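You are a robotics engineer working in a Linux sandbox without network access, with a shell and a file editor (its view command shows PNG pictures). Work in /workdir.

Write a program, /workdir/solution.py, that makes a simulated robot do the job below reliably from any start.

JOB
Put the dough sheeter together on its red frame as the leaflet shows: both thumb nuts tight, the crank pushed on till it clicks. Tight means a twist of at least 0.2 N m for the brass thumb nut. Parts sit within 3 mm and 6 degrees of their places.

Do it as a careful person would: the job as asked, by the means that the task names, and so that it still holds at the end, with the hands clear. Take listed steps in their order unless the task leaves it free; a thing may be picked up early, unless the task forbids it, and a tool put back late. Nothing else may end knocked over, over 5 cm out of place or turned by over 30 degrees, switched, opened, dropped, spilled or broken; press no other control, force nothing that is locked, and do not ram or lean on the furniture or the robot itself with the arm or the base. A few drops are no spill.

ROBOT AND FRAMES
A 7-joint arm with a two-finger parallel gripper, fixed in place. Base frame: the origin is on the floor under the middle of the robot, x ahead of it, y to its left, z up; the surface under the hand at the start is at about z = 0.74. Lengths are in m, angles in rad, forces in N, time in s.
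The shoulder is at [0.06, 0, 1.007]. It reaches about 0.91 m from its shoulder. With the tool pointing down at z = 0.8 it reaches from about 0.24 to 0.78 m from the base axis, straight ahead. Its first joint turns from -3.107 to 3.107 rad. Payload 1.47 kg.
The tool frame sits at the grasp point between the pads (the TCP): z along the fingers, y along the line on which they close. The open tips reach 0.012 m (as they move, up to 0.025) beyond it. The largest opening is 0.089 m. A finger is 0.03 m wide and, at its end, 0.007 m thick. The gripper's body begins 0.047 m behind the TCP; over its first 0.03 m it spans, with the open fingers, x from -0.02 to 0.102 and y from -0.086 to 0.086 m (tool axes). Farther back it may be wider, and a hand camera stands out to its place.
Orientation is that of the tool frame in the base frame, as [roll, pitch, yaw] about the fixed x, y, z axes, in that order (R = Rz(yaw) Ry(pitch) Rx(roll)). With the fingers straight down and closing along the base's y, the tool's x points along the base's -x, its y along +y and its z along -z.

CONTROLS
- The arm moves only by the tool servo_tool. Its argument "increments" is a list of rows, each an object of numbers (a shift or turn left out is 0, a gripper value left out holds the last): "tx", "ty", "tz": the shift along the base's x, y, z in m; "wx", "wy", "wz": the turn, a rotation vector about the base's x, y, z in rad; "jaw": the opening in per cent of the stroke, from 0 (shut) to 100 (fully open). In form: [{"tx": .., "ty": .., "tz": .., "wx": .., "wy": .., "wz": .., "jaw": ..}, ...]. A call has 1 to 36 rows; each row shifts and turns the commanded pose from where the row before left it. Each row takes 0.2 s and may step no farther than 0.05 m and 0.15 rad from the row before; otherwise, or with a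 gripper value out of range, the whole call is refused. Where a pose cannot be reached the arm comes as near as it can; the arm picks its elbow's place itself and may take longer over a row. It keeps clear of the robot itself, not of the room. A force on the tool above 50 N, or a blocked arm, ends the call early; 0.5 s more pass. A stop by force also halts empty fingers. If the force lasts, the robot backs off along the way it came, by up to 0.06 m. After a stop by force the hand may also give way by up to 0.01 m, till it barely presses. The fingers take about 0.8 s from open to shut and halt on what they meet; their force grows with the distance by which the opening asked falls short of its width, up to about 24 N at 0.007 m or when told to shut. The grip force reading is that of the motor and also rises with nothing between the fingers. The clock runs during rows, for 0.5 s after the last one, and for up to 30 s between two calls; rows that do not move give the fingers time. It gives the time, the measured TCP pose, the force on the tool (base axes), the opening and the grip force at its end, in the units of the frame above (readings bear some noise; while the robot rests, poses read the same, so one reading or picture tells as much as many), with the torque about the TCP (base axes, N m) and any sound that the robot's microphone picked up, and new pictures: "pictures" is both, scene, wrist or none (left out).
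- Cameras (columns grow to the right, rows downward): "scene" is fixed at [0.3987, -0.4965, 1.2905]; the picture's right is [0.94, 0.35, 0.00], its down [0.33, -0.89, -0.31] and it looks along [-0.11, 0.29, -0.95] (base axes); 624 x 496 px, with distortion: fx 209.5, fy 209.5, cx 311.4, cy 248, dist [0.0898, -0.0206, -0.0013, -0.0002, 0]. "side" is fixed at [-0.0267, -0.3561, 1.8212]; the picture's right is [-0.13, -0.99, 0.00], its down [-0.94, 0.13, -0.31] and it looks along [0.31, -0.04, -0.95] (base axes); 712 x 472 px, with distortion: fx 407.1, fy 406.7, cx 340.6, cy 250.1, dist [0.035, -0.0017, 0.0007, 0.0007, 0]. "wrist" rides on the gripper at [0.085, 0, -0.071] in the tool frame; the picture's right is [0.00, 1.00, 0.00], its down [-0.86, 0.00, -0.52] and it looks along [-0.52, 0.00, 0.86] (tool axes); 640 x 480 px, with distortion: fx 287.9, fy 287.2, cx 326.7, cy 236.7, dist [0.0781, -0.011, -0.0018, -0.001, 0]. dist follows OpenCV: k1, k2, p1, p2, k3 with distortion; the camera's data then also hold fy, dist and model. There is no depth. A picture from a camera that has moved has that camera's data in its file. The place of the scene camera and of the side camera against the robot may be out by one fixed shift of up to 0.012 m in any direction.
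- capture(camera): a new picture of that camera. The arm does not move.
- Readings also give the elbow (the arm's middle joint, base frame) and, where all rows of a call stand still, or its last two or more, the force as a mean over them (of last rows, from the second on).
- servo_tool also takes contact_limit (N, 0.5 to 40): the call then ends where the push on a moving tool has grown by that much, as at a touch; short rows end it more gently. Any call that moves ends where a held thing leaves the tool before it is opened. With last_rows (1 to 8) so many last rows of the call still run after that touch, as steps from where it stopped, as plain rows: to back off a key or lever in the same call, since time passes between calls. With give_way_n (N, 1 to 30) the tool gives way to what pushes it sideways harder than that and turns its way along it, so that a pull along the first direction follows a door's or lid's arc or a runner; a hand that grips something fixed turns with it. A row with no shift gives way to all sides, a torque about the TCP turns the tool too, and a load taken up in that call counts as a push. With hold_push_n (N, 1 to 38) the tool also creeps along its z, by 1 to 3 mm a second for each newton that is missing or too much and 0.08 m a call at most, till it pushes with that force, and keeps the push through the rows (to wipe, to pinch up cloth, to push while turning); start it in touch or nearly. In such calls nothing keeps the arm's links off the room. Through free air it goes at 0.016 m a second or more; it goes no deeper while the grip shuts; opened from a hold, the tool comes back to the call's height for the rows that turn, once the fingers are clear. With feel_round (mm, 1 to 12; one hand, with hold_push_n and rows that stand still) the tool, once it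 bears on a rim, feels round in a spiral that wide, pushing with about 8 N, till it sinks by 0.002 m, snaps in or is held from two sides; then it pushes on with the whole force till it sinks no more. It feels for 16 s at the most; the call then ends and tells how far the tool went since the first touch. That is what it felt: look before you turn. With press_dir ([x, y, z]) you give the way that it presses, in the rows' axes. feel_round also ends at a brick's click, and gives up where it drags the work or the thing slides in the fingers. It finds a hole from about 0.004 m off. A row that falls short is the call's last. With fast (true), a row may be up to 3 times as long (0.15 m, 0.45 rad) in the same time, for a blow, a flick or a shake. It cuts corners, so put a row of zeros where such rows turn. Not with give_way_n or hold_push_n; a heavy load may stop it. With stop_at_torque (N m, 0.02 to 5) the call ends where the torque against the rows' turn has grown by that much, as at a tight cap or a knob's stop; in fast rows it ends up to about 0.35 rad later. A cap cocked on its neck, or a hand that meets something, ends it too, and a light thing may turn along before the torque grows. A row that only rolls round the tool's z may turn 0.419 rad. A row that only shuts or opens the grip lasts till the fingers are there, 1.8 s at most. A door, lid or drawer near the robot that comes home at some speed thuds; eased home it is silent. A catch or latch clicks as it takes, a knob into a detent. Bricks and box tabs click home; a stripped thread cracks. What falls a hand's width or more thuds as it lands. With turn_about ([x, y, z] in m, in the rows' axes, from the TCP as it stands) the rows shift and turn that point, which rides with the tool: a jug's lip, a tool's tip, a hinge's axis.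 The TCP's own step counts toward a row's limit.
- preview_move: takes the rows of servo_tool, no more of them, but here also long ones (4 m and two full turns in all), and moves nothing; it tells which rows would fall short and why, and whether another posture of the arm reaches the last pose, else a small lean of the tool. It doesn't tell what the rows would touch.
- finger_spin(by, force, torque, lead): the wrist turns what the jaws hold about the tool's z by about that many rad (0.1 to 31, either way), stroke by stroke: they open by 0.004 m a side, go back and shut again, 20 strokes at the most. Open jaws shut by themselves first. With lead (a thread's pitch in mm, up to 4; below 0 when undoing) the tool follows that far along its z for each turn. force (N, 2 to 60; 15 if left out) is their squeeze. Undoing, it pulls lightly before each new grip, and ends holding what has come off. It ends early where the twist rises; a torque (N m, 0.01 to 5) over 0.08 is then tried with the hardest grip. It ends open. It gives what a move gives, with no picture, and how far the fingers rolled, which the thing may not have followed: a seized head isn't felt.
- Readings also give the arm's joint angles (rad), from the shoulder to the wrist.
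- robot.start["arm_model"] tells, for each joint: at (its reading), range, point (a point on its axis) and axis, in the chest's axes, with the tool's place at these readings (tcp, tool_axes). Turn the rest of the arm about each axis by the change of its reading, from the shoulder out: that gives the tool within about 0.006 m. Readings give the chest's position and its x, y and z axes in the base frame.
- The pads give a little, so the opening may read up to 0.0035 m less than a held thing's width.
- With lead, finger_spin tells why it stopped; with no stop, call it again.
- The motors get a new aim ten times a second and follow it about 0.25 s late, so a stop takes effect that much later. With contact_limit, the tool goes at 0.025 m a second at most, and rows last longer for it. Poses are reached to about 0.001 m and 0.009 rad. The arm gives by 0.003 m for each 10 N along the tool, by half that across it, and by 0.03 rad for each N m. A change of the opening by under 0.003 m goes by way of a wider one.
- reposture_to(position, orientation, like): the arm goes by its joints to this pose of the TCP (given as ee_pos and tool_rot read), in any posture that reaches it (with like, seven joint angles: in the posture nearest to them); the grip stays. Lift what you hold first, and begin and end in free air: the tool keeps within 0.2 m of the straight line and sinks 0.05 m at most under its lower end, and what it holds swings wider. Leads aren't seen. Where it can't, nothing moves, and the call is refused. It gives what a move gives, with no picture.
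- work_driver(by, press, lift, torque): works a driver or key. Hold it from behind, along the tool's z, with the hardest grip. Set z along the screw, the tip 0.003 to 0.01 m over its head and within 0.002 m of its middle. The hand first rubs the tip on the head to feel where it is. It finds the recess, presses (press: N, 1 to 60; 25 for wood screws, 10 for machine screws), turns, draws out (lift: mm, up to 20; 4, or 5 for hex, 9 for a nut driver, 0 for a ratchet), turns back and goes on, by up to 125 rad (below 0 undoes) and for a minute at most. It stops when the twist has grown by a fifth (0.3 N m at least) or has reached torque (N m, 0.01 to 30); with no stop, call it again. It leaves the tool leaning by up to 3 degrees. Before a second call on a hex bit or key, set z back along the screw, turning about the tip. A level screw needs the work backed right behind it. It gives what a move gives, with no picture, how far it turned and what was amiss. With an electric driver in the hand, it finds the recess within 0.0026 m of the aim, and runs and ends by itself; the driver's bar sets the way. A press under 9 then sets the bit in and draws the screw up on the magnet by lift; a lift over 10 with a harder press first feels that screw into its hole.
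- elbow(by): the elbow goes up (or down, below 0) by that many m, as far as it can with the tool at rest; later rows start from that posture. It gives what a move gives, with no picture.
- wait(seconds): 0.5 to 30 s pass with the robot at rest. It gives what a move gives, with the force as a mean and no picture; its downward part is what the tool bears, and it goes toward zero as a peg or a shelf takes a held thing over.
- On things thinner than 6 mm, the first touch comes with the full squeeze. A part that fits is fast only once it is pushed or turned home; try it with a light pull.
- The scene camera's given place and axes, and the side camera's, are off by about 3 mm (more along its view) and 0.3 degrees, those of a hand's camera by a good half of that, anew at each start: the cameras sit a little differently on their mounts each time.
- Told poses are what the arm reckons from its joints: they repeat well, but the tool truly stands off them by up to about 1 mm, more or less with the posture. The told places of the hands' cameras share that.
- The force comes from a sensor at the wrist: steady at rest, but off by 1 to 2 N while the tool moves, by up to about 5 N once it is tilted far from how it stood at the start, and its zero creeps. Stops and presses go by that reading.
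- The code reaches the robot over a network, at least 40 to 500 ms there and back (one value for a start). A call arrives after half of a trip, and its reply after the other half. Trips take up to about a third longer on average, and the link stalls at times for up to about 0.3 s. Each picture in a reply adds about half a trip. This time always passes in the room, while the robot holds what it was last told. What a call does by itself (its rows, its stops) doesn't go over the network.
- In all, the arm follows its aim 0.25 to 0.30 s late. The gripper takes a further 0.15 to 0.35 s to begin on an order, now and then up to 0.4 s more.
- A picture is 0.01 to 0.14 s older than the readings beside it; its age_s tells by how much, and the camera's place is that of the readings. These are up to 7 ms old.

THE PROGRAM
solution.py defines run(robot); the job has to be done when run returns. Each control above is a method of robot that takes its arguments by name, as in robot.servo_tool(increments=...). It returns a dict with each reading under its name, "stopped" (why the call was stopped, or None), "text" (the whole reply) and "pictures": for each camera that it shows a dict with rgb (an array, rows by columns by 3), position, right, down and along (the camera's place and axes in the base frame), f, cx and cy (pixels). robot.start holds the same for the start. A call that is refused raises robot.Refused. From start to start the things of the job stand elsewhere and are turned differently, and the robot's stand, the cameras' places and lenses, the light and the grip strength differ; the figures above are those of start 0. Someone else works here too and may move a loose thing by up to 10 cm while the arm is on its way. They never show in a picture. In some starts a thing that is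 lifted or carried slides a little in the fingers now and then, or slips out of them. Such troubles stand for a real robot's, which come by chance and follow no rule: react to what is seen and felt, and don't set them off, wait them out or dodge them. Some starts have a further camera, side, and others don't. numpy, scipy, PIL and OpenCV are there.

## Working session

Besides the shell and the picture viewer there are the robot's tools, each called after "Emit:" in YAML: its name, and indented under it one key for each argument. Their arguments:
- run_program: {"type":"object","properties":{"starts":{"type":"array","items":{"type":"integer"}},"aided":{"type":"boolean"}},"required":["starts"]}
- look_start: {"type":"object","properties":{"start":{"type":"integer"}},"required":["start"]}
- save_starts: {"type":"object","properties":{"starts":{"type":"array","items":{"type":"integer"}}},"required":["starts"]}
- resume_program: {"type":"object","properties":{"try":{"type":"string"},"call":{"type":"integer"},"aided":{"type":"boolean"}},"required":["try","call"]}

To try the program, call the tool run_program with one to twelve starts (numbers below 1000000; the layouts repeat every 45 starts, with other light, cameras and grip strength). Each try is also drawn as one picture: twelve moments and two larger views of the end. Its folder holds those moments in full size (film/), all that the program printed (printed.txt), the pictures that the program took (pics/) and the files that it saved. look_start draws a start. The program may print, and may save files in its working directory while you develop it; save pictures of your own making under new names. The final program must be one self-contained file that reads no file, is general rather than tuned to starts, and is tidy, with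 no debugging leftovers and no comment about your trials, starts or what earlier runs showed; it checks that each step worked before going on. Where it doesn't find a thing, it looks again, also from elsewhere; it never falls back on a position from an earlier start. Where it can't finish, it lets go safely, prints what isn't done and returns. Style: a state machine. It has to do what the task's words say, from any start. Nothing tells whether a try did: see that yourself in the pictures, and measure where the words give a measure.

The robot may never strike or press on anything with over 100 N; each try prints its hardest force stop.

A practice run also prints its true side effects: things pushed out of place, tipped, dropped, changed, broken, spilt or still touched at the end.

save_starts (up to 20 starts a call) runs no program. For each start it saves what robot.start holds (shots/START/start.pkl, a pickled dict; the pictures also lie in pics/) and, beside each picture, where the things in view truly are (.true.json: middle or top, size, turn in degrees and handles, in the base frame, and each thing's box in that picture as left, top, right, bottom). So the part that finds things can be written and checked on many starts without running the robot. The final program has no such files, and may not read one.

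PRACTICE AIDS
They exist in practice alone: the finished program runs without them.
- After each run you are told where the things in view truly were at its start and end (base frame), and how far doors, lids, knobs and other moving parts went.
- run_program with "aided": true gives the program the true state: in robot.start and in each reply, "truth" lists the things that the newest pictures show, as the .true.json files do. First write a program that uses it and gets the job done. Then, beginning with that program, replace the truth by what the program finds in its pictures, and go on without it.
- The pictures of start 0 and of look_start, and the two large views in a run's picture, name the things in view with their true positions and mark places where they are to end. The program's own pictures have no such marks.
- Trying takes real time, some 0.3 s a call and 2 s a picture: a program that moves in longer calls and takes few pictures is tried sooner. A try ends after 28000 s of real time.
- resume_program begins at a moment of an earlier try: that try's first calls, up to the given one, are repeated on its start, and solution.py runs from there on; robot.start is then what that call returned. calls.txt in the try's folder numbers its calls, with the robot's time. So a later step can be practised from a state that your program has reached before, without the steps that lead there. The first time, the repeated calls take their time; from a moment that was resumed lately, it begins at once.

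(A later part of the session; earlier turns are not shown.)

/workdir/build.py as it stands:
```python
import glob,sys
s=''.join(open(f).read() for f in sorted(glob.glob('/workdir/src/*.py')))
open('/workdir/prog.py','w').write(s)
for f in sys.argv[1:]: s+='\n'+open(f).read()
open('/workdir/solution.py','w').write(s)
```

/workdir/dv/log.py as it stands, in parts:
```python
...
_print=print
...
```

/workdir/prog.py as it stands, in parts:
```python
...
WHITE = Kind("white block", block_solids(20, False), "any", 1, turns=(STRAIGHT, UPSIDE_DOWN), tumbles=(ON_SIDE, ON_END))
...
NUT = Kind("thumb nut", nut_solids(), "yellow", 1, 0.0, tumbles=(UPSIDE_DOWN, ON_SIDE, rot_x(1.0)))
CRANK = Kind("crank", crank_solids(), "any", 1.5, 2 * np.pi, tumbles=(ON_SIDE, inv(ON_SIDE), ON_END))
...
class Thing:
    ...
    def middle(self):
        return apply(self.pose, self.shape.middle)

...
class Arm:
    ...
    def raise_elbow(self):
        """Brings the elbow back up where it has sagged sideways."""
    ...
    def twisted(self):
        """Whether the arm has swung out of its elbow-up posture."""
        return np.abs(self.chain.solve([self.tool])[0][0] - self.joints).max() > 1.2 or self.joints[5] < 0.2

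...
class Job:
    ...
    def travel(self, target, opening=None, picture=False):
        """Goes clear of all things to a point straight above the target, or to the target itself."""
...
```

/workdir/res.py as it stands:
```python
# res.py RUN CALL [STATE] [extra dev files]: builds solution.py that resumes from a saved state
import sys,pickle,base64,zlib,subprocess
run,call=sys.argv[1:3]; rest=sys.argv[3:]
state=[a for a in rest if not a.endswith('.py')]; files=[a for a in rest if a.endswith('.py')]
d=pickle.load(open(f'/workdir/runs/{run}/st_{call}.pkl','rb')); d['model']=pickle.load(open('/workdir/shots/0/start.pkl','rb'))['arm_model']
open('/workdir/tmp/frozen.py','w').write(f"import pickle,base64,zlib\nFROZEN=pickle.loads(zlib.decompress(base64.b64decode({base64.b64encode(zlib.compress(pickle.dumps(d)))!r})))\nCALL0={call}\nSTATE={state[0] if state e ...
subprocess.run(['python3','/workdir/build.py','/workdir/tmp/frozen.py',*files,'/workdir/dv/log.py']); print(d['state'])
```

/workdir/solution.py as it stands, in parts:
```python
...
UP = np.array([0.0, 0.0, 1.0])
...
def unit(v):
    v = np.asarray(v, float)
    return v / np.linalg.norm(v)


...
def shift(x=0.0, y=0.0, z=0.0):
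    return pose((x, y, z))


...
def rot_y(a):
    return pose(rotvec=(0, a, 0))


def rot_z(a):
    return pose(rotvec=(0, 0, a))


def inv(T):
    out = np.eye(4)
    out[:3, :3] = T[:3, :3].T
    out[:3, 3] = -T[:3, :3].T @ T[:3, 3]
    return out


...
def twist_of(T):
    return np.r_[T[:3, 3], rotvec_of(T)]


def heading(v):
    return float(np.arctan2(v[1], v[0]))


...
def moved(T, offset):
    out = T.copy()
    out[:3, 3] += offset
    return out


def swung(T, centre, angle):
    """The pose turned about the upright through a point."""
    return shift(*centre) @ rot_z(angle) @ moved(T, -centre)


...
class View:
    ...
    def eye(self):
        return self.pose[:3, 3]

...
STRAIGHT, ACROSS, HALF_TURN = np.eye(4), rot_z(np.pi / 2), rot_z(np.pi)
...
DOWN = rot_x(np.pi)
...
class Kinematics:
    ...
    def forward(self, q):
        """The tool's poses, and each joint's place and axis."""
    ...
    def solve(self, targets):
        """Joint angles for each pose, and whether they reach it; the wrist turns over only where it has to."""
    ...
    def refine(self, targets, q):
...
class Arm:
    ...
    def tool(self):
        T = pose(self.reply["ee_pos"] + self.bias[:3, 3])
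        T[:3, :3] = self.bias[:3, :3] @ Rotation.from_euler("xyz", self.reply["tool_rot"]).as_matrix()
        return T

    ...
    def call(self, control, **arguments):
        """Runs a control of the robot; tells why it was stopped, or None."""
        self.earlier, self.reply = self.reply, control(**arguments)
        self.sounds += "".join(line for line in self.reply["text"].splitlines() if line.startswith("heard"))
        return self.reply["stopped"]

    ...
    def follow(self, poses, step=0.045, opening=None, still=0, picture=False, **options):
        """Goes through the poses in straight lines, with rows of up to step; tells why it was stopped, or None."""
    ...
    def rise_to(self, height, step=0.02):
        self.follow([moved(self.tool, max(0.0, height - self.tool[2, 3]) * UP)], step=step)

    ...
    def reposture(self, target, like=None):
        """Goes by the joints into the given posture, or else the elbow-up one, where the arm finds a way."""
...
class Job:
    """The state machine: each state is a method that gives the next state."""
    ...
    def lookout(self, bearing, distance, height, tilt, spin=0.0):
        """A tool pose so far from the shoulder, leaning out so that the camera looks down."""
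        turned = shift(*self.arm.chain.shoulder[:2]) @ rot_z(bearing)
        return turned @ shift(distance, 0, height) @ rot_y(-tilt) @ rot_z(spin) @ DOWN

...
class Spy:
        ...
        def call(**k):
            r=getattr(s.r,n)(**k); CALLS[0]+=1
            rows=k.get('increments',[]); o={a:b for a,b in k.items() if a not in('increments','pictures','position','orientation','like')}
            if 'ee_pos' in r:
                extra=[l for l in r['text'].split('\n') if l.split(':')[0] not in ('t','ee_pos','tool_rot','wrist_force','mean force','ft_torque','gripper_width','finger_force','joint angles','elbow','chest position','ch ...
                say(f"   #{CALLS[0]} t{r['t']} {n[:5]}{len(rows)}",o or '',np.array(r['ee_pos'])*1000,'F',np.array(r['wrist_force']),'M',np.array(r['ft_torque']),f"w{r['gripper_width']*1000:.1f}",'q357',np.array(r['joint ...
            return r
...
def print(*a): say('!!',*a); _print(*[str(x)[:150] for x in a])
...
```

```bash
cd /workdir; pkill -f stress2.py; cat tmp/stress2.txt | cut -c1-420; awk '/== approach crank/{f=1} f' runs/049_start27/log.txt | cut -c1-260 | head -60; grep -n "swing" runs/049_start27/log.txt | wc -l; grep -A6 "swing" runs/049_start29/log.txt runs/049_start30/log.txt | cut -c1-260 | head -40
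```

```text
14 0.4 0 cru3.9/0/0 whi1.7/0/0 whi2.3/0/0 lon1.3/0/12 blu0.7/10/10 blu0.9/10/10 sho0.0/0/0 whi2.4/20/20 whi*4.8/10/10 whi2.7/20/20 fee0.9/0/0 fee1.4/0/0 !top bridge, choose: the hand finds no way to take it LOST short 0 131s
18 0.65 8 SLID40 cru3.6/0/0 whi1.8/0/0 whi2.5/0/0 lon2.1/0/12 blu0.8/0/0 blu1.8/10/10 sho0.8/10/16 whi2.4/20/20 whi3.2/20/20 fee1.0/0/0 fee1.1/0/0 top0.2/0/0 thu0.2/0/0 thu0.9/10/10 cra*10.4/10/10 cra8.5/40/50 swing !the sheeter is put together short 0 99s
22 0.4 15 SLID20 cru3.1/0/0 whi2.1/10/10 whi4.2/20/20 lon0.7/0/12 blu0.8/10/10 blu2.0/0/0 sho0.0/0/0 whi2.4/20/20 whi2.6/20/20 fee0.9/0/0 fee1.0/0/0 top1.2/10/10 thu0.0/0/0 thu0.4/10/10 cra*11.9/10/10 cra11.6/60/30 swing !the sheeter is put together short 0 44s
7 0.65 15 SLID40 cru1.9/0/0 whi2.4/10/10 whi3.6/0/0 lon2.1/0/12 blu0.8/0/0 blu1.2/10/10 sho0.6/10/16 whi2.4/20/20 whi2.7/20/20 fee0.9/0/0 fee1.0/0/0 top0.2/0/0 thu0.4/10/10 thu1.0/10/10 cra*8.0/0/0 cra7.8/40/50 swing !crank, carry: the arm finds no way to fold swing !crank, carry: the arm finds no way to fold cra7.8/40/50 swing !crank, carry: the arm finds no way to fold swing !crank, carry: the arm finds no way to f
22 0.4 30 cru2.9/0/0 whi2.0/10/10 whi3.6/0/0 lon1.9/10/10 blu0.7/10/10 blu1.2/10/10 sho2.4/16/10 whi2.4/20/20 whi2.5/0/0 fee0.8/0/0 fee1.1/0/0 top0.1/0/0 thu0.0/0/0 thu0.2/10/10 cra*7.1/10/10 cra6.8/40/50 swing !the sheeter is put together short 0 37s
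9 0.65 25 SLID40 cru2.9/0/0 whi2.3/10/10 whi2.8/0/0 lon0.7/0/12 blu0.8/0/0 blu1.9/20/20 sho0.0/0/0 whi2.4/20/20 whi2.7/20/20 fee0.9/0/0 fee1.2/0/0 top0.2/0/0 thu0.0/0/0 thu0.9/10/10 cra*7.1/10/10 cra6.8/40/50 swing !the sheeter is put together short 0 46s
28 0.4 45 cru2.9/0/0 whi1.9/0/0 whi3.8/30/30 lon0.7/0/12 blu0.6/0/0 blu0.7/10/10 sho0.1/0/0 whi2.4/20/20 whi2.4/20/20 fee0.8/0/0 fee1.0/0/0 top0.3/0/0 thu0.0/0/0 thu0.0/0/0 cra*5.9/10/10 cra5.7/40/50 swing !the sheeter is put together short 0 50s
21 0.65 40 cru3.0/0/0 whi2.0/0/0 whi4.0/30/30 lon1.0/10/16 blu0.7/0/0 blu1.2/10/10 sho0.1/0/0 whi2.5/20/20 whi3.4/20/20 fee0.8/0/0 fee1.1/0/0 top0.1/0/0 thu0.0/0/0 thu0.4/10/10 cra6.9/30/60 !the sheeter is put together short 0 53s
27 0.4 60 cru3.8/0/0 whi2.0/0/0 whi3.1/0/0 lon1.3/0/12 blu0.6/0/0 blu0.6/0/0 sho0.1/0/0 whi2.5/0/0 whi2.5/20/20 fee0.8/0/0 fee0.8/0/0 !top bridge, choose: the hand finds no way to take it LOST short 0 65s
31 0.65 60 cru3.5/0/0 whi2.4/0/0 whi4.4/0/0 lon2.5/10/16 blu0.6/0/0 blu2.2/0/0 sho0.6/10/10 whi2.7/10/10 whi3.3/20/20 fee0.8/0/0 fee1.1/0/0 top0.2/0/0 thu0.0/0/0 thu0.6/10/10 cra4.8/40/50 !the sheeter is put together short 0 50s
14 0.4 90 cru4.3/0/0 whi1.9/0/0 whi4.3/10/10 lon0.9/0/12 blu0.6/0/0 blu1.0/10/10 sho0.6/0/0 whi2.4/20/20 whi2.4/20/20 fee0.8/0/0 fee1.2/0/0 top*2.6/10/10 !top bridge, carry: no clear way for the hand !top bridge, carry: no clear way for the hand !top bridge, carry: no clear way for the hand !top bridge, carry: no clear way for the hand short 0 39s
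18 0.65 90 cru3.8/0/0 whi1.5/0/0 whi3.9/0/0 lon1.4/0/12 blu0.7/0/0 blu1.0/0/0 sho0.7/0/0 whi2.5/0/0 whi3.4/0/0 fee1.0/0/0 feeSQ2.2/10/10 top7.1/40/40 thu0.0/0/0 thu0.9/10/10 cra5.8/60/30 !the sheeter is put together short 1 47s
16 0.44 0 cru3.5/0/0 whi2.1/0/0 whi2.8/20/20 lon1.3/0/12 blu0.7/10/10 blu0.9/10/10 sho0.1/0/0 whi2.4/20/20 whi2.5/20/20 fee0.9/0/0 fee1.0/0/0 top0.3/0/0 thu0.6/10/10 thu3.9/30/30 cra*13.3/10/10 cra13.0/60/30 swing !crank, carry: the arm finds no way to fold swing !crank, carry: the arm finds no way to fold cra6.8/20/20 swing !the sheeter is put together short 0 46s
28 0.61 0 cru2.4/0/0 whi1.7/0/0 whi2.8/0/0 lon1.0/10/16 blu0.8/10/10 blu1.9/10/10 sho0.3/0/0 whi2.5/20/20 whi4.2/10/10 fee1.1/0/0 fee1.2/0/0 top0.2/0/0 thu0.0/0/0 thu1.0/10/10 cra7.4/30/60 swing !the sheeter is put together short 0 44s
31 0.44 20 cru3.5/0/0 whi2.0/10/10 whi*4.3/0/0 whi2.0/0/0 lon1.3/0/12 blu0.7/10/10 blu0.9/10/10 sho0.0/0/0 whi2.4/20/20 whi2.5/20/20 fee0.9/0/0 fee1.0/0/0 !top bridge, choose: the hand finds no way to take it LOST short 0 86s
11 0.61 10 cru3.6/0/0 whi1.7/0/0 whi2.9/10/10 lon0.7/0/12 blu0.7/10/10 blu1.1/10/10 sho0.0/0/0 whi2.4/20/20 whi2.7/20/20 fee0.9/0/0 fee1.0/0/0 top0.2/0/0 thu0.4/10/10 thu1.2/10/10 cra*8.5/10/10 cra8.3/40/50 swing !the sheeter is put together short 0 45s
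22 0.44 40 cru3.4/0/0 whi2.0/0/0 whi2.3/10/10 lon2.1/20/20 blu0.7/10/10 blu1.6/20/20 sho1.1/10/16 whi2.5/0/0 whi2.8/0/0 fee0.8/0/0 fee0.8/0/0 top0.1/0/0 thu0.0/0/0 thu0.0/0/0 cra*6.4/10/10 cra5.7/40/50 swing !the sheeter is put together short 0 39s
7 0.63 3 SLID30 cru1.9/0/0 whi2.3/10/10 !white block, choose: the hand finds no way to take it LOST short 0 320s
22 0.38 5 cru3.0/0/0 whi2.2/0/0 !white block, choose: the hand finds no way to take it LOST short 0 348s
27 0.66 0 cru3.6/0/0 whi1.7/0/0 !white block, choose: the hand finds no way to take it LOST short 0 60s
28 0.55 45 cru2.9/0/0 whi1.8/0/0 whi2.7/10/10 lon2.4/20/20 blu0.6/0/0 blu1.0/10/10 sho1.0/10/16 whi2.4/20/20 whi2.5/0/0 fee0.8/0/0 fee0.9/0/0 top0.3/0/0 thu0.0/0/0 thu0.5/10/10 cra5.8/40/50 swing !the sheeter is put together short 0 41s
22 0.5 30 cru2.1/0/0 whi2.1/10/10 whi2.4/10/10 lon1.2/0/12 blu0.7/10/10 blu2.1/20/20 sho0.0/0/0 whi2.4/20/20 whi2.6/0/0 fee0.8/0/0 fee1.1/0/0 top1.4/10/10 thu0.0/0/0 thu0.0/0/0 cra*6.3/10/10 cra6.0/40/50 swing !the sheeter is put together short 0 43s
== approach crank cpu347 MB488
   #352 t1412.4 servo20  [ 485.6 -164.4  892.9] F [-0.2 -0.2  0.2] M [ 0.01 -0.02 -0.02] w38.1 q357 [ 0.13 -0.2  -0.23] el 1.25  
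   #353 t1413.5 servo2  [ 485.7 -164.8  863.3] F [0.  0.4 0.4] M [-0.07 -0.01  0.01] w38.1 q357 [ 0.13 -0.21 -0.22] el 1.24 PIC 
   look 0.51 [ 1.19  0.41 -0.02  0.02  0.19 -1.36]
   plan 14.0 grasp 0.0 pick 0.8 tilt 30 open 38 place 13.1 tilt 60
== grasp crank cpu347 MB488
   #354 t1415.2 servo1  [ 484.6 -165.1  844. ] F [-0.1 -0.1  0.3] M [-0.01 -0.03 -0.01] w38.1 q357 [ 0.12 -0.21 -0.22] el 1.24  
   #355 t1418.7 servo14 {'contact_limit': 8} [ 484.5 -165.1  776.8] F [-0.4  0.2  0.4] M [-0.04 -0.07  0.01] w38.1 q357 [ 0.11 -0.21 -0.19] el 1.22  
   #356 t1420.0 servo1  [ 484.5 -165.1  776.9] F [-0.2  0.3  0.2] M [-0.05 -0.05  0.01] w21.9 q357 [ 0.11 -0.21 -0.19] el 1.22  
   #357 t1422.0 servo7  [ 484.3 -165.3  816.5] F [-0.2  0.  -0.4] M [-0.01 -0.05  0.  ] w21.9 q357 [ 0.11 -0.2  -0.21] el 1.23 PIC 
== carry crank cpu347 MB488
   held 0.48 [-0.15 -0.17 -0.15  0.45 -0.2   3.57] [0.48 0.39 0.39 0.34 0.33]
   #358 t1427.6 servo20  [ 454.5 -264.   827.6] F [-0.5  0.9 -0.3] M [-0.24 -0.09 -0.04] w21.9 q357 [ 0.53  0.28 -2.41] el 1.15 PIC 
   #359 t1428.8 elbow0 {'by': 0.3} [ 454.2 -264.3  827.4] F [-0.6  0.7 -0.8] M [-0.17 -0.08 -0.03] w21.9 q357 [ 0.41  0.36 -2.46] el 1.16  out of reach, approached as far as the arm can: row 1
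== set_down crank cpu348 MB488
   #360 t1429.7 servo1  [ 454.5 -263.9  827.4] F [-0.4  0.6 -0.8] M [-0.16 -0.08 -0.01] w21.9 q357 [ 0.42  0.35 -2.46] el 1.16 PIC 
   held 0.46 [ 0.21  0.01  0.21 -1.07  0.04 -0.79] [0.46 0.41 0.41 0.3  0.27]
   #361 t1434.7 servo19 {'contact_limit': 3} [ 455.  -263.9  781.3] F [-0.7  0.8  0.2] M [-0.13 -0.1  -0.03] w21.9 q357 [ 0.4   0.33 -2.49] el 1.13  stopped in row 18: TOUCH
== release crank cpu349 MB488
   #362 t1436.0 servo3 {'give_way_n': 2} [ 455.  -263.9  781.3] F [-0.5  1.   0.4] M [-0.2  -0.1  -0.02] w21.9 q357 [ 0.4   0.33 -2.49] el 1.13  
   #363 t1437.3 servo1  [ 455.  -263.9  781.3] F [-0.5  0.9  0.1] M [-0.17 -0.09 -0.02] w35.9 q357 [ 0.4   0.33 -2.49] el 1.13  
   #364 t1439.2 servo6  [ 454.5 -263.7  821. ] F [-0.6  1.  -0.2] M [-0.15 -0.11 -0.05] w35.9 q357 [ 0.42  0.35 -2.47] el 1.15  
   #365 t1441.1 servo6  [ 454.9 -263.7  930.1] F [-0.6  0.9 -0.1] M [-0.17 -0.08 -0.04] w35.9 q357 [ 0.46  0.41 -2.37] el 1.19  
== choose crank cpu349 MB488
   plan 6.9 grasp 0.0 pick 0.4 tilt 20 open 38 place 6.5 tilt 20
== approach crank cpu349 MB488
   #366 t1447.5 servo27  [ 453.8 -255.   863.1] F [-0.5  0.3  0.2] M [-0.08 -0.08 -0.01] w38.3 q357 [-0.09  0.33  0.7 ] el 1.27  
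   #367 t1448.6 servo2  [ 453.9 -254.8  862.3] F [-0.6  0.3  0.3] M [-0.09 -0.1  -0.01] w38.3 q357 [-0.09  0.32  0.69] el 1.27 PIC 
   look 0.51 [ 0.    0.77 -1.01  3.99 -0.07  0.09]
   plan 6.9 grasp 0.0 pick 0.4 tilt 20 open 38 place 6.5 tilt 20
== grasp crank cpu351 MB488
   #368 t1451.8 servo1  [ 455.9 -253.6  842.4] F [-0.5  0.4  0.3] M [-0.1  -0.08  0.01] w38.3 q357 [-0.09  0.33  0.69] el 1.27  
   #369 t1454.7 servo11 {'contact_limit': 8} [ 454.2 -254.2  789.1] F [-0.5  0.3  0.2] M [-0.08 -0.11 -0.01] w38.3 q357 [-0.08  0.37  0.64] el 1.25  
   #370 t1456.2 servo1  [ 454.1 -254.3  789.2] F [-0.9  0.3  0.6] M [-0.09 -0.11 -0.02] w21.9 q357 [-0.08  0.37  0.64] el 1.25  
   #371 t1458.3 servo7  [ 453.9 -254.2  829.2] F [-0.5  0.4 -0.5] M [-0.1  -0.09 -0.02] w21.9 q357 [-0.09  0.35  0.67] el 1.26 PIC 
== carry crank cpu352 MB488
   held 0.51 [-0.21 -0.1  -0.21  1.54 -0.16 -2.65] [0.51 0.48 0.48 0.48 0.47]
   #372 t1465.0 servo27  [ 413.9  226.7 1070.5] F [-0.5  0.1 -0.4] M [ 0.   -0.09  0.  ] w21.9 q357 [ 0.5   0.11 -0.1 ] el 1.3  
   swing 0.7 0.3 [ 0.01 -0.23  0.5   1.95  0.11  1.39 -0.1 ] [ -171.59   -56.16  -165.05  -460.78   118.68 -2609.2 ]
   #373 t1466.6 servo3  [ 414.1  226.4 1070.5] F [-0.2 -0.1 -0.5] M [ 0.02 -0.04  0.  ] w21.9 q357 [ 0.5   0.11 -0.1 ] el 1.3  
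   swing 0.7 0.55 [ 0.01 -0.23  0.5   1.95  0.11  1.39 -0.1 ] [ -155.15   -80.58  -171.09  -416.68   165.31 -2362.27]
   #374 t1471.2 servo18  [ 343.2 -310.  1070.1] F [-0.3  0.  -0.5] M [ 0.01 -0.05 -0.01] w21.9 q357 [-0.21 -0.04  0.03] el 1.3  
   swing -0.7 0.3 [-0.6  -0.2  -0.21  1.96 -0.04  1.39  0.03] [ -170.35   -56.1   -165.07  -457.78   116.61 -2612.63]
   #375 t1472.7 servo3  [ 344.3 -310.5 1071.3] F [-0.6 -0.1 -0.3] M [ 0.04 -0.1   0.  ] w21.9 q357 [-0.21 -0.04  0.03] el 1.3  
   swing -0.7 0.55 [-0.6  -0.2  -0.21  1.95 -0.04  1.39  0.03] [ -155.67   -80.37  -171.75  -414.45   163.15 -2369.68]
   #376 t1478.2 servo22  [ 330.2  320.9 1070.9] F [-0.3 -0.2 -0.4] M [ 0.05 -0.05 -0.01] w21.9 q357 [ 0.62  0.14 -0.12] el 1.3  
   swing 1.0 0.3 [ 0.17 -0.25  0.62  1.95  0.14  1.4  -0.12] [ -171.43   -55.46  -165.53  -466.05   124.59 -2610.84]
   #377 t1479.7 servo3  [ 331.3  321.6 1070.7] F [-0.5 -0.2 -0.3] M [ 0.05 -0.09  0.  ] w21.9 q357 [ 0.62  0.14 -0.12] el 1.3  
   swing 1.0 0.55 [ 0.17 -0.25  0.62  1.95  0.14  1.4  -0.12] [ -155.93   -80.69  -171.02  -424.5    172.21 -2363.48]
   #378 t1483.5 servo25  [ 475.6  -62.9 1070.3] F [-0.8 -4.   0.1] M [ 0.37 -0.09 -0.03] w0.0 q357 [ 0.1   0.02 -0.02] el 1.3  heard: thud | stopped in row 14: the held thing left the tool; the commanded pose is now the measured one
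!! crank, carry: stopped in row 14: the held thing left the tool; the commanded pose is now the measured one
== recover crank cpu353 MB488
   #379 t1485.0 servo1  [ 476.9  -56.  1070.5] F [-0.4 -0.2  0.5] M [ 0.04 -0.06  0.  ] w30.0 q357 [ 0.11  0.03 -0.03] el 1.3  
   #380 t1485.9 servo1  [ 476.9  -56.  1070.5] F [-0.4 -0.1  0.2] M [ 0.03 -0.07  0.  ] w30.0 q357 [ 0.11  0.03 -0.03] el 1.3  
== find crank cpu353 MB488
   #381 t1491.0 servo18  [463.   -8.3 929.9] F [-0.3  0.   0.5] M [ 0.02 -0.06 -0.01] w88.8 q357 [ 0.01  0.01 -1.91] el 1.3 PIC 
   #382 t1495.3 servo17  [462.9  -8.  930.1] F [-0.3  0.   0.5] M [ 0.01 -0.06  0.  ] w88.8 q357 [ 0.15  0.03 -0.03] el 1.31 PIC 
   #383 t1499.5 servo17  [463.4  -8.1 930. ] F [-0.1 -0.1  0.5] M [ 0.04 -0.02  0.  ] w88.8 q357 [0.29 0.06 1.86] el 1.3 PIC 
   fallen 0.5 [ 0.47  0.2   0.76 -0.83  1.57 -1.45]
== choose crank cpu395 MB488
86
runs/049_start29/log.txt:   swing 0.7 0.0 [ 0.35 -0.21  0.33  1.96  0.07  1.38 -0.07] [  153.64     2.56  -174.27    27.32 -1045.75   -39.92]
runs/049_start29/log.txt-   #324 t1163.5 servo3  [ 377.2  277.9 1070.4] F [-0.4 -0.3 -0.3] M [ 0.05 -0.06  0.  ] w21.8 q357 [ 0.33  0.07 -0.05] el 1.3  
runs/049_start29/log.txt-   #325 t1167.5 repos0  [431.5 325.9 849.4] F [-0.4 -0.6  0. ] M [-0.03  0.02 -0.01] w21.8 q357 [ 0.   -0.52  0.01] el 1.25  
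runs/049_start29/log.txt:   swing 0.7 0.3 [ 0.46  0.45  0.    2.67 -0.52 -1.02  0.01] [-0.34 -0.02 -0.17 -0.78 -5.94  0.33]
runs/049_start29/log.txt-   #326 t1173.7 servo28  [503.6   8.5 795. ] F [-0.6 -0.4 -0.5] M [ 0.04 -0.01  0.05] w21.8 q357 [-0.17  0.05  0.14] el 1.2 PIC 
runs/049_start29/log.txt-== align crank cpu170 MB480
runs/049_start29/log.txt-   held 0.42 [ 0.13 -0.22  0.14 -0.38 -0.09 -0.15] [0.42 0.33 0.33 0.3  0.33]
runs/049_start29/log.txt-   frame 0.56 142.89 [ 0.13 -0.07 -0.12  0.06  0.12 -0.29]
runs/049_start29/log.txt-   miss [-0.75  0.78 30.88 -1.94  4.61 -0.19]
runs/049_start29/log.txt-   #327 t1175.9 servo4 {'contact_limit': 8} [513.3   9.5 794.5] F [-0.7 -0.6 -0.3] M [0.05 0.01 0.07] w21.8 q357 [-0.17  0.05  0.14] el 1.2  
--
runs/049_start30/log.txt:   swing 0.7 0.0 [ 0.46 -0.23  0.44  1.96  0.1   1.38 -0.09] [  153.9      5.65  -174.24    41.16 -1042.19   -74.61]
runs/049_start30/log.txt-   #355 t1370.8 servo3  [ 301.7  343.9 1070.6] F [ 0.7 -1.2 -1.7] M [0.16 0.13 0.  ] w22.1 q357 [ 0.45  0.09 -0.09] el 1.3  
runs/049_start30/log.txt:   swing 0.7 0.3 [ 0.46 -0.22  0.45  1.95  0.09  1.4  -0.09] [  155.28   -15.04  -173.46  -117.44 -1048.     196.61]
runs/049_start30/log.txt-   #356 t1372.3 servo3  [ 300.5  344.5 1070.5] F [ 0.4 -0.9 -1.8] M [0.13 0.08 0.01] w22.1 q357 [ 0.44  0.1  -0.09] el 1.3  
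runs/049_start30/log.txt:   swing 0.7 -0.3 [ 0.46 -0.23  0.44  1.96  0.1   1.39 -0.09] [  156.93    27.43  -170.39   204.87 -1031.96  -340.19]
runs/049_start30/log.txt-   #357 t1373.8 servo3  [ 300.6  344.8 1071. ] F [ 0.8 -1.  -1.5] M [0.14 0.12 0.  ] w22.1 q357 [ 0.45  0.09 -0.08] el 1.3  
runs/049_start30/log.txt:   swing 0.7 0.55 [ 0.46 -0.22  0.45  1.95  0.09  1.4  -0.08] [  159.     -33.74  -167.84  -248.4  -1031.78   424.26]
runs/049_start30/log.txt-   #358 t1375.3 servo3  [ 300.6  344.6 1070.4] F [ 0.5 -0.7 -1.5] M [0.1  0.08 0.  ] w22.1 q357 [ 0.44  0.1  -0.1 ] el 1.3  
runs/049_start30/log.txt:   swing 0.7 -0.55 [ 0.46 -0.23  0.44  1.96  0.1   1.38 -0.1 ] [  161.36    43.62  -162.51   335.7  -1005.69  -578.02]
runs/049_start30/log.txt-   #359 t1379.9 servo18  [ 441.6 -178.1 1070.6] F [ 0.4 -1.  -1.5] M [0.13 0.07 0.  ] w22.1 q357 [-0.22 -0.04  0.04] el 1.3  
runs/049_start30/log.txt-   #360 t1383.5 repos0  [ 507.4 -208.5  849.5] F [ 0.4 -1.2 -0.9] M [0.07 0.04 0.11] w22.1 q357 [0.   0.16 0.  ] el 1.25  
runs/049_start30/log.txt:   swing -0.7 0.0 [-0.36  0.44  0.    2.72  0.16 -1.06  0.  ] [-0.83 -0.01 -1.64  3.01  0.31  2.21]
runs/049_start30/log.txt-   #361 t1389.9 servo28  [490.3 114.7 794.2] F [ 0.5 -1.  -1.3] M [ 0.07 -0.03  0.16] w22.1 q357 [ 0.26  0.17 -0.13] el 1.2 PIC 
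runs/049_start30/log.txt-== align crank cpu261 MB479
runs/049_start30/log.txt-   held 0.34 [-2.71 -0.06  2.77  0.94  7.33  1.  ] [0.24 0.31 0.34 0.34 0.31]
runs/049_start30/log.txt-   frame 0.54 142.82 [-0.19  0.28 -0.01  0.02  0.05 -0.05]
runs/049_start30/log.txt-   miss [ 3.83  0.23 29.88 -0.34  5.34  2.03]
runs/049_start30/log.txt-   #362 t1391.8 servo3 {'contact_limit': 8} [499.3 117.2 798.6] F [ 0.4 -0.9 -1.1] M [0.07 0.   0.13] w22.1 q357 [ 0.26  0.18 -0.14] el 1.2  
```

```bash
cd /workdir; cp solution.py tmp/sol_049.py; cat > dv/fold2.py <<'E'
def run(robot):
    np.set_printoptions(precision=2,suppress=True,linewidth=200)
    job=Job(robot); arm=job.arm; ch=arm.chain; shoulder=ch.shoulder
    target=shift(0.3105,-0.032,0.8022)@rot_z(0.07)@rot_y(-0.35)@HALF_TURN@DOWN@HALF_TURN@HALF_TURN
    if target[0,0]>0: target=target@HALF_TURN
    print(target[:3].ravel())
    def go(T,like):
        try:
            arm.call(robot.reposture_to,position=T[:3,3].tolist(),orientation=Rotation.from_matrix(T[:3,:3]).as_euler('xyz').tolist(),like=like.tolist())
            print('ok',arm.joints); return True
        except robot.Refused as e:
            print('refused',str(e)[:230]); return False
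    def dev(a,b):
        P=ch.forward(np.linspace(a,b,20))[0][:,:3,3]; u=unit(P[-1]-P[0]); d=P-P[0]
        return np.array([np.linalg.norm(d-np.outer(d@u,u),axis=1).max(),min(P[0,2],P[-1,2])-P[:,2].min()])
    (last,),ok=ch.solve([target]); print(last,ok)
    turn=1.3
    arm.rise_to(1.07)
    for skew,out,up in ((0.3,0.05,0.05),(0.3,0.05,0.12),(0.55,0.1,0.1)):
        arc=[swung(moved(target,0.005*UP),shoulder,a) for a in np.linspace(turn,0.9,4)]
        outward=unit((arc[0][:3,3]-shoulder)*[1,1,0])
        above=job.lookout(heading(outward),0.42,1.07,0.0)
        beside=moved(swung(arc[0],arc[0][:3,3],skew),out*outward+up*UP)
        (folded,),f=ch.refine(beside[None],last+turn*np.eye(1,7))
        arm.reposture(above); print('cand',skew,out,up,folded,dev(arm.joints,folded))
        if not go(beside,folded):
            mid=folded.copy(); mid[3:]=[2.3,folded[4]/2,0.25,folded[6]/2]; mid[1]=-0.2
            M=ch.forward(mid[None])[0][0]; print('mid',M[:3,3],dev(arm.joints,mid),dev(mid,folded))
            if not(go(M,mid) and go(beside,folded)): continue
        print(arm.follow(arc,step=0.02,still=1),twist_of(inv(arc[-1])@arm.tool)*1000,arm.joints)
        T=moved(arc[-1],-0.012*unit((arc[-1][:3,3]-shoulder)*[1,1,0]))
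        print(arm.follow([T],step=0.02,still=1),twist_of(inv(T)@arm.tool)*1000,arm.joints)
        arm.rise_to(0.93); print(arm.tool[:3,3],arm.joints)
        break
E
python3 build.py dv/fold2.py
```

```text
(no output)
```

Emit:
run_program:
  starts: [27]
  aided: true

```text
start 27: the program ran to its end; ended at 15 s after 6 calls; force stops 0; side effects: none; picture: runs/050_start27/film.png
truly, at the start (base frame, m): sheeter frame middle [0.467, -0.022, 0.81], turned -176.0 degrees; crumb tray middle [0.279, -0.37, 0.749], turned -81.0 degrees; long drive roller middle [0.522, 0.22, 0.763], turned 2.0 degrees; short roller middle [0.593, 0.233, 0.763], turned 2.0 degrees; white bearing block middle [0.302, -0.514, 0.75], turned 84.0 degrees; white bearing block middle [0.373, -0.327, 0.75], turned -91.0 degrees; blue gap block middle [0.366, -0.512, 0.756], turned -131.0 degrees; feed table middle [0.296, 0.141, 0.781], turned 162.0 degrees; white bearing block middle [0.26, -0.138, 0.75], turned 179.0 degrees; white bearing block middle [0.357, -0.428, 0.75], turned -70.0 degrees; blue gap block middle [0.316, -0.264, 0.756], turned -85.0 degrees; feed table middle [0.438, 0.218, 0.781], turned -82.0 degrees; top bridge middle [0.461, -0.351, 0.755], turned 100.0 degrees; brass thumb nut middle [0.271, -0.041, 0.748], turned -164.0 degrees; brass thumb nut middle [0.378, -0.236, 0.748], turned -5.0 degrees; crank middle [0.474, -0.165, 0.771], turned -178.0 degrees
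truly, at the end (base frame, m): sheeter frame middle [0.467, -0.022, 0.81], turned -176.0 degrees; crumb tray middle [0.279, -0.37, 0.749], turned -81.0 degrees; long drive roller middle [0.522, 0.22, 0.763], turned 2.0 degrees; short roller middle [0.593, 0.233, 0.763], turned 2.0 degrees; white bearing block middle [0.302, -0.514, 0.75], turned 84.0 degrees; white bearing block middle [0.373, -0.327, 0.75], turned -91.0 degrees; blue gap block middle [0.366, -0.512, 0.756], turned -131.0 degrees; feed table middle [0.345, 0.102, 0.781], turned 168.0 degrees; white bearing block middle [0.26, -0.138, 0.75], turned 179.0 degrees; white bearing block middle [0.357, -0.428, 0.75], turned -70.0 degrees; blue gap block middle [0.316, -0.264, 0.756], turned -85.0 degrees; feed table middle [0.438, 0.218, 0.781], turned -82.0 degrees; top bridge middle [0.461, -0.351, 0.755], turned 100.0 degrees; brass thumb nut middle [0.271, -0.041, 0.748], turned -164.0 degrees; brass thumb nut middle [0.378, -0.236, 0.748], turned -5.0 degrees; crank middle [0.474, -0.165, 0.771], turned -178.0 degrees
[-0.94 -0.07  0.34  0.31 -0.07  1.    0.02 -0.03 -0.34  0.   -0.94  0.8 ]
[-0.17 -0.21 -0.24  2.81 -2.69 -0.25 -0.91] [ True]
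cand 0.3 0.05 0.05 [ 1.13 -0.13 -0.24  2.54 -2.7  -0.52 -1.15] [0.16 0.  ]
ok [ 0.99 -0.13 -0.12  2.55 -2.66 -0.53 -1.2 ]
None [-0.23  0.63  0.4  -4.48  1.   -2.43] [ 0.72 -0.22 -0.22  2.8  -2.72 -0.27 -0.87]
None [0.15 0.48 0.26 8.76 1.01 3.2 ] [ 0.67 -0.27 -0.17  2.84 -2.75 -0.27 -0.83]
[0.23 0.17 0.93] [ 0.45 -0.56  0.1   2.63 -2.86 -0.76 -0.6 ]
```

```bash
cd /workdir; cat > dv/fold2.py <<'E'
def run(robot):
    np.set_printoptions(precision=2,suppress=True,linewidth=200)
    job=Job(robot); arm=job.arm; ch=arm.chain; shoulder=ch.shoulder
    def go(T,like):
        try:
            arm.call(robot.reposture_to,position=T[:3,3].tolist(),orientation=Rotation.from_matrix(T[:3,:3]).as_euler('xyz').tolist(),like=like.tolist())
            print('ok',arm.joints); return True
        except robot.Refused as e:
            print('refused',str(e)[:260]); return False
    def dev(a,b):
        P=ch.forward(np.linspace(a,b,20))[0][:,:3,3]; u=unit(P[-1]-P[0]); d=P-P[0]
        return np.array([np.linalg.norm(d-np.outer(d@u,u),axis=1).max(),min(P[0,2],P[-1,2])-P[:,2].min()])*100
    arm.rise_to(1.07)
    for name,target,cands in (('27',shift(0.3105,-0.032,0.8022)@rot_z(0.07)@rot_y(-0.35)@DOWN,((0.7,0.3),(-0.7,0.3),(-0.7,0.55))),
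                      ('30',shift(0.4903,0.1147,0.7942)@rot_z(0.175)@rot_y(-1.05)@DOWN@HALF_TURN,((0.7,0.0),))):
      if name=='27' and target[0,0]>0: target=target@HALF_TURN
      if name=='30' and target[0,0]<0: target=target@HALF_TURN
      (last,),ok=ch.solve([target]); print(last,ok)
      for turn,skew in cands:
        arc0=swung(moved(target,0.005*UP),shoulder,turn)
        outward=unit((arc0[:3,3]-shoulder)*[1,1,0])
        above=job.lookout(heading(outward),0.42,1.07,0.0)
        beside=moved(swung(arc0,arc0[:3,3],skew),0.05*(outward+UP))
        (folded,),f=ch.refine(beside[None],last+turn*np.eye(1,7))
        arm.reposture(job.lookout(-np.sign(turn)*0.5,0.42,1.07,0.0))
        arm.follow([job.lookout(b,0.42,1.07,0.0) for b in np.linspace(-np.sign(turn)*0.5,heading(outward),6)[1:]]); arm.raise_elbow()
        print('cand',turn,skew,arm.joints,folded,dev(arm.joints,folded))
        if not go(beside,folded):
            arm.reposture(above); print('  again',arm.joints,dev(arm.joints,folded))
            if not go(beside,folded): continue
        arm.rise_to(1.0); arm.reposture(above)
E
python3 build.py dv/fold2.py
```

```text
(no output)
```

Emit:
run_program:
  starts: [27]
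  aided: true

```text
start 27: the program ran to its end; ended at 69 s after 21 calls; force stops 0; side effects: none; picture: runs/051_start27/film.png
truly, at the start (base frame, m): sheeter frame middle [0.467, -0.022, 0.81], turned -176.0 degrees; crumb tray middle [0.279, -0.37, 0.749], turned -81.0 degrees; long drive roller middle [0.522, 0.22, 0.763], turned 2.0 degrees; short roller middle [0.593, 0.233, 0.763], turned 2.0 degrees; white bearing block middle [0.302, -0.514, 0.75], turned 84.0 degrees; white bearing block middle [0.373, -0.327, 0.75], turned -91.0 degrees; blue gap block middle [0.366, -0.512, 0.756], turned -131.0 degrees; feed table middle [0.296, 0.141, 0.781], turned 162.0 degrees; white bearing block middle [0.26, -0.138, 0.75], turned 179.0 degrees; white bearing block middle [0.357, -0.428, 0.75], turned -70.0 degrees; blue gap block middle [0.316, -0.264, 0.756], turned -85.0 degrees; feed table middle [0.438, 0.218, 0.781], turned -82.0 degrees; top bridge middle [0.461, -0.351, 0.755], turned 100.0 degrees; brass thumb nut middle [0.271, -0.041, 0.748], turned -164.0 degrees; brass thumb nut middle [0.378, -0.236, 0.748], turned -5.0 degrees; crank middle [0.474, -0.165, 0.771], turned -178.0 degrees
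truly, at the end (base frame, m): sheeter frame middle [0.467, -0.022, 0.81], turned -176.0 degrees; crumb tray middle [0.279, -0.37, 0.749], turned -81.0 degrees; long drive roller middle [0.522, 0.22, 0.763], turned 2.0 degrees; short roller middle [0.593, 0.233, 0.763], turned 2.0 degrees; white bearing block middle [0.302, -0.514, 0.75], turned 84.0 degrees; white bearing block middle [0.373, -0.327, 0.75], turned -91.0 degrees; blue gap block middle [0.366, -0.512, 0.756], turned -131.0 degrees; feed table middle [0.296, 0.141, 0.781], turned 162.0 degrees; white bearing block middle [0.26, -0.138, 0.75], turned 179.0 degrees; white bearing block middle [0.357, -0.428, 0.75], turned -70.0 degrees; blue gap block middle [0.316, -0.264, 0.756], turned -85.0 degrees; feed table middle [0.438, 0.218, 0.781], turned -82.0 degrees; top bridge middle [0.461, -0.351, 0.755], turned 100.0 degrees; brass thumb nut middle [0.271, -0.041, 0.748], turned -164.0 degrees; brass thumb nut middle [0.378, -0.236, 0.748], turned -5.0 degrees; crank middle [0.474, -0.165, 0.771], turned -178.0 degrees
[-0.17 -0.21 -0.24  2.81 -2.69 -0.25 -0.91] [ True]
cand 0.7 0.3 [ 0.02 -0.23  0.49  1.96  0.11  1.39 -0.1 ] [ 0.53 -0.13 -0.24  2.54 -2.7  -0.52 -1.15] [17.25  0.  ]
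ok [ 0.49 -0.13 -0.22  2.55 -2.68 -0.52 -1.18]
cand -0.7 0.3 [-0.15 -0.25 -0.6   1.96 -0.13  1.39  0.12] [-0.87 -0.13 -0.24  2.54 -2.7  -0.52 -1.15] [15.21  0.  ]
ok [-0.8  -0.13 -0.31  2.54 -2.71 -0.51 -1.14]
cand -0.7 0.55 [-0.17 -0.24 -0.57  1.95 -0.14  1.4   0.12] [-0.92 -0.06 -0.27  2.5  -2.6  -0.6  -1.54] [16.38  0.  ]
ok [-0.9  -0.07 -0.29  2.5  -2.61 -0.6  -1.53]
[ 0.34  0.68  0.01  2.77  0.16 -1.36  0.05] [ True]
cand 0.7 0.0 [ 0.2  -0.27  0.66  1.96  0.17  1.39 -0.15] [ 1.04  0.44  0.01  2.71  0.17 -1.06 -0.  ] [8.05 0.09]
ok [ 1.01  0.44  0.04  2.71  0.18 -1.06 -0.02]
```

```bash
cd /workdir; ls runs/049_start27/st_* | head -40 | tr '\n' ' '; cat > dv/fold2.py <<'E'
def swing_test(self,target):
    arm=self.arm; ch=arm.chain; shoulder=ch.shoulder; robot=arm.robot
    def go(T,like):
        try:
            arm.call(robot.reposture_to,position=T[:3,3].tolist(),orientation=Rotation.from_matrix(T[:3,:3]).as_euler('xyz').tolist(),like=like.tolist())
            _print('ok',arm.joints); return True
        except robot.Refused as e:
            _print('refused',str(e)[:300]); return False
    (last,),ok=ch.solve([target]); _print(last,ok)
    for turn,skew,out,up in ((-0.7,0.3,0.05,0.05),(-0.7,0.3,0.05,0.10),(-0.7,0.3,0.1,0.05),(-0.7,0.55,0.1,0.15)):
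        arc0=swung(moved(target,0.005*UP),shoulder,turn)
        outward=unit((arc0[:3,3]-shoulder)*[1,1,0])
        above=self.lookout(heading(outward),0.42,1.07,0.0)
        beside=moved(swung(arc0,arc0[:3,3],skew),out*outward+up*UP)
        (folded,),f=ch.refine(beside[None],last+turn*np.eye(1,7))
        self.travel(above)
        _print('cand',turn,skew,out,up,arm.joints,folded)
        if not go(beside,folded):
            arm.reposture(above); _print('  again',arm.joints)
            if not go(beside,folded): continue
        break
    raise SystemError
Job.swing_in=swing_test
_choose=Job.choose
def choose(self):
    self.steps=self.steps[-1:]
    if not self.part or self.part.kind is not CRANK: self.part=None
    self.scene.things=[t for t in self.scene.things if not(t.kind in (NUT,WHITE) and t.middle[0]<0.28 and t.middle[1]>-0.2)]
    return _choose(self)
Job.choose=choose
E
C=$(ls runs/049_start27/st_* | sed 's/.*st_//;s/.pkl//' | sort -n | head -1); python3 res.py 049_start27 $C choose dv/fold2.py
```

```text
runs/049_start27/st_111.pkl runs/049_start27/st_120.pkl runs/049_start27/st_129.pkl runs/049_start27/st_138.pkl runs/049_start27/st_144.pkl runs/049_start27/st_153.pkl runs/049_start27/st_159.pkl runs/049_start27/st_168.pkl runs/049_start27/st_174.pkl runs/049_start27/st_183.pkl runs/049_start27/st_189.pkl runs/049_start27/st_198.pkl runs/049_start27/st_204.pkl runs/049_start27/st_213.pkl runs/049_start27/st_219.pkl runs/049_start27/st_231.pkl runs/049_start27/st_240.pkl runs/049_start27/st_247.pkl runs/049_start27/st_256.pkl runs/049_start27/st_263.pkl runs/049_start27/st_266.pkl runs/049_start27/st_27.pkl runs/049_start27/st_273.pkl runs/049_start27/st_283.pkl runs/049_start27/st_289.pkl runs/049_start27/st_298.pkl runs/049_start27/st_322.pkl runs/049_start27/st_331.pkl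 runs/049_start27/st_351.pkl runs/049_start27/st_36.pkl runs/049_start27/st_365.pkl runs/049_start27/st_383.pkl runs/049_start27/st_397.pkl runs/049_start27/st_411.pkl runs/049_start27/st_424.pkl runs/049_start27/st_43.pkl runs/049_start27/st_470.pkl runs/049_start27/st_514.pkl runs/049_start27/st_549.pkl runs/049_start27/st_55.pkl approach
```

Emit:
resume_program:
  try: "049_start27"
  call: 27

```text
start 27: the program ran to its end; ended at 132 s after 35 calls; force stops 0; side effects: sheeter crank is still touched; picture: runs/052_start27/film.png
truly, at the start (base frame, m): sheeter frame middle [0.467, -0.022, 0.81], turned -176.0 degrees; crumb tray middle [0.279, -0.37, 0.749], turned -81.0 degrees; long drive roller middle [0.522, 0.22, 0.763], turned 2.0 degrees; short roller middle [0.593, 0.233, 0.763], turned 2.0 degrees; white bearing block middle [0.302, -0.514, 0.75], turned 84.0 degrees; white bearing block middle [0.373, -0.327, 0.75], turned -91.0 degrees; blue gap block middle [0.366, -0.512, 0.756], turned -131.0 degrees; feed table middle [0.296, 0.141, 0.781], turned 162.0 degrees; white bearing block middle [0.26, -0.138, 0.75], turned 179.0 degrees; white bearing block middle [0.357, -0.428, 0.75], turned -70.0 degrees; blue gap block middle [0.316, -0.264, 0.756], turned -85.0 degrees; feed table middle [0.438, 0.218, 0.781], turned -82.0 degrees; top bridge middle [0.461, -0.351, 0.755], turned 100.0 degrees; brass thumb nut middle [0.271, -0.041, 0.748], turned -164.0 degrees; brass thumb nut middle [0.378, -0.236, 0.748], turned -5.0 degrees; crank middle [0.474, -0.165, 0.771], turned -178.0 degrees
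truly, at the end (base frame, m): sheeter frame middle [0.467, -0.022, 0.81], turned -176.0 degrees; crumb tray middle [0.279, -0.37, 0.749], turned -81.0 degrees; long drive roller middle [0.522, 0.22, 0.763], turned 2.0 degrees; short roller middle [0.593, 0.233, 0.763], turned 2.0 degrees; white bearing block middle [0.302, -0.514, 0.75], turned 84.0 degrees; white bearing block middle [0.373, -0.327, 0.75], turned -91.0 degrees; blue gap block middle [0.366, -0.512, 0.756], turned -131.0 degrees; feed table middle [0.296, 0.141, 0.781], turned 162.0 degrees; white bearing block middle [0.26, -0.138, 0.75], turned 179.0 degrees; white bearing block middle [0.357, -0.428, 0.75], turned -70.0 degrees; blue gap block middle [0.316, -0.264, 0.756], turned -85.0 degrees; feed table middle [0.438, 0.218, 0.781], turned -82.0 degrees; top bridge middle [0.461, -0.351, 0.755], turned 100.0 degrees; brass thumb nut middle [0.271, -0.041, 0.748], turned -164.0 degrees; brass thumb nut middle [0.378, -0.236, 0.748], turned -5.0 degrees; crank middle [0.352, -0.315, 1.051], turned -47.0 degrees
[-0.16 -0.21 -0.25  2.81 -2.67 -0.24 -0.92] [ True]
cand -0.7 0.3 0.05 0.05 [-0.34 -0.22 -0.43  1.96 -0.1   1.39  0.09] [-0.86 -0.13 -0.25  2.55 -2.7  -0.51 -1.15]
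refused it found no way there; nothing moved
  again [-0.82 -0.2  -0.    1.96 -0.01  1.39  0.  ]
refused it found no way there; nothing moved
cand -0.7 0.3 0.05 0.1 [-0.82 -0.2  -0.01  1.95  0.    1.39 -0.  ] [-0.82 -0.23 -0.23  2.46 -2.85 -0.66 -0.92]
refused it found no way there; nothing moved
  again [-0.82 -0.2  -0.01  1.96  0.    1.39 -0.  ]
refused it found no way there; nothing moved
cand -0.7 0.3 0.1 0.05 [-0.82 -0.2  -0.01  1.95 -0.01  1.39  0.  ] [-0.83  0.02 -0.26  2.38 -2.65 -0.53 -1.15]
refused it found no way there; nothing moved
  again [-0.81 -0.2  -0.01  1.96 -0.01  1.39  0.01]
refused it found no way there; nothing moved
cand -0.7 0.55 0.1 0.15 [-0.82 -0.2  -0.01  1.95  0.    1.39 -0.  ] [-0.84 -0.07 -0.23  2.16 -2.78 -0.88 -1.19]
refused it found no way there; nothing moved
  again [-0.82 -0.2  -0.01  1.96  0.    1.39 -0.  ]
refused it found no way there; nothing moved
~~~~~~~~~~^^^^^^^^
  File "solution.py", line 2228, in swing_test
    raise SystemError
SystemError

left: [('crank', 1)]
```

```bash
cd /workdir; cat > dv/fold2.py <<'E'
def swing_test(self,target):
    arm=self.arm; ch=arm.chain; shoulder=ch.shoulder; robot=arm.robot
    (last,),ok=ch.solve([target]); _print(last,ok)
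    T30=shift(0.4903,0.1147,0.7942)@rot_z(0.175)@rot_y(-1.05)@DOWN
    if T30[0,0]<0: T30=T30@HALF_TURN
    for target,turn,skew,mode in ((target,-0.7,0.3,0),(target,-0.7,0.55,1),(target,-0.7,0.3,2),(T30,-0.9,0.0,0)):
        (last,),ok=ch.solve([target])
        arc0=swung(moved(target,0.005*UP),shoulder,turn)
        outward=unit((arc0[:3,3]-shoulder)*[1,1,0])
        above=self.lookout(heading(outward),0.42,1.07,0.0)
        beside=moved(swung(arc0,arc0[:3,3],skew),0.05*(outward+UP))
        (folded,),f=ch.refine(beside[None],last+turn*np.eye(1,7))
        self.travel(above); q0=arm.joints
        if mode==0: qs=np.linspace(q0,folded,30)
        else:
            mid=(q0+folded)/2; mid[4]=folded[4]*(1 if mode==1 else 0.8); mid[5]=0.5; mid[6]=folded[6]
            qs=np.vstack([np.linspace(q0,mid,22),np.linspace(mid,folded,14)[1:]])
        tools=ch.forward(qs)[0]
        st=arm.follow(list(tools[1:])+[beside],step=0.04,still=1)
        _print('cand',turn,skew,mode,folded,'->',arm.joints,(st or '')[:40],twist_of(inv(beside)@arm.tool)*1000,tools[:,2,3].min())
        arm.follow(list(tools[::-1]),step=0.04,still=1); _print('  back',arm.joints,arm.opening)
        if arm.twisted(): arm.reposture(above); _print('  rep',arm.joints)
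    raise SystemError
Job.swing_in=swing_test
_choose=Job.choose
def choose(self):
    self.steps=self.steps[-1:]
    if not self.part or self.part.kind is not CRANK: self.part=None
    self.scene.things=[t for t in self.scene.things if not(t.kind in (NUT,WHITE) and t.middle[0]<0.28 and t.middle[1]>-0.2)]
    return _choose(self)
Job.choose=choose
E
python3 res.py 049_start27 27 choose dv/fold2.py
```

```text
approach
```

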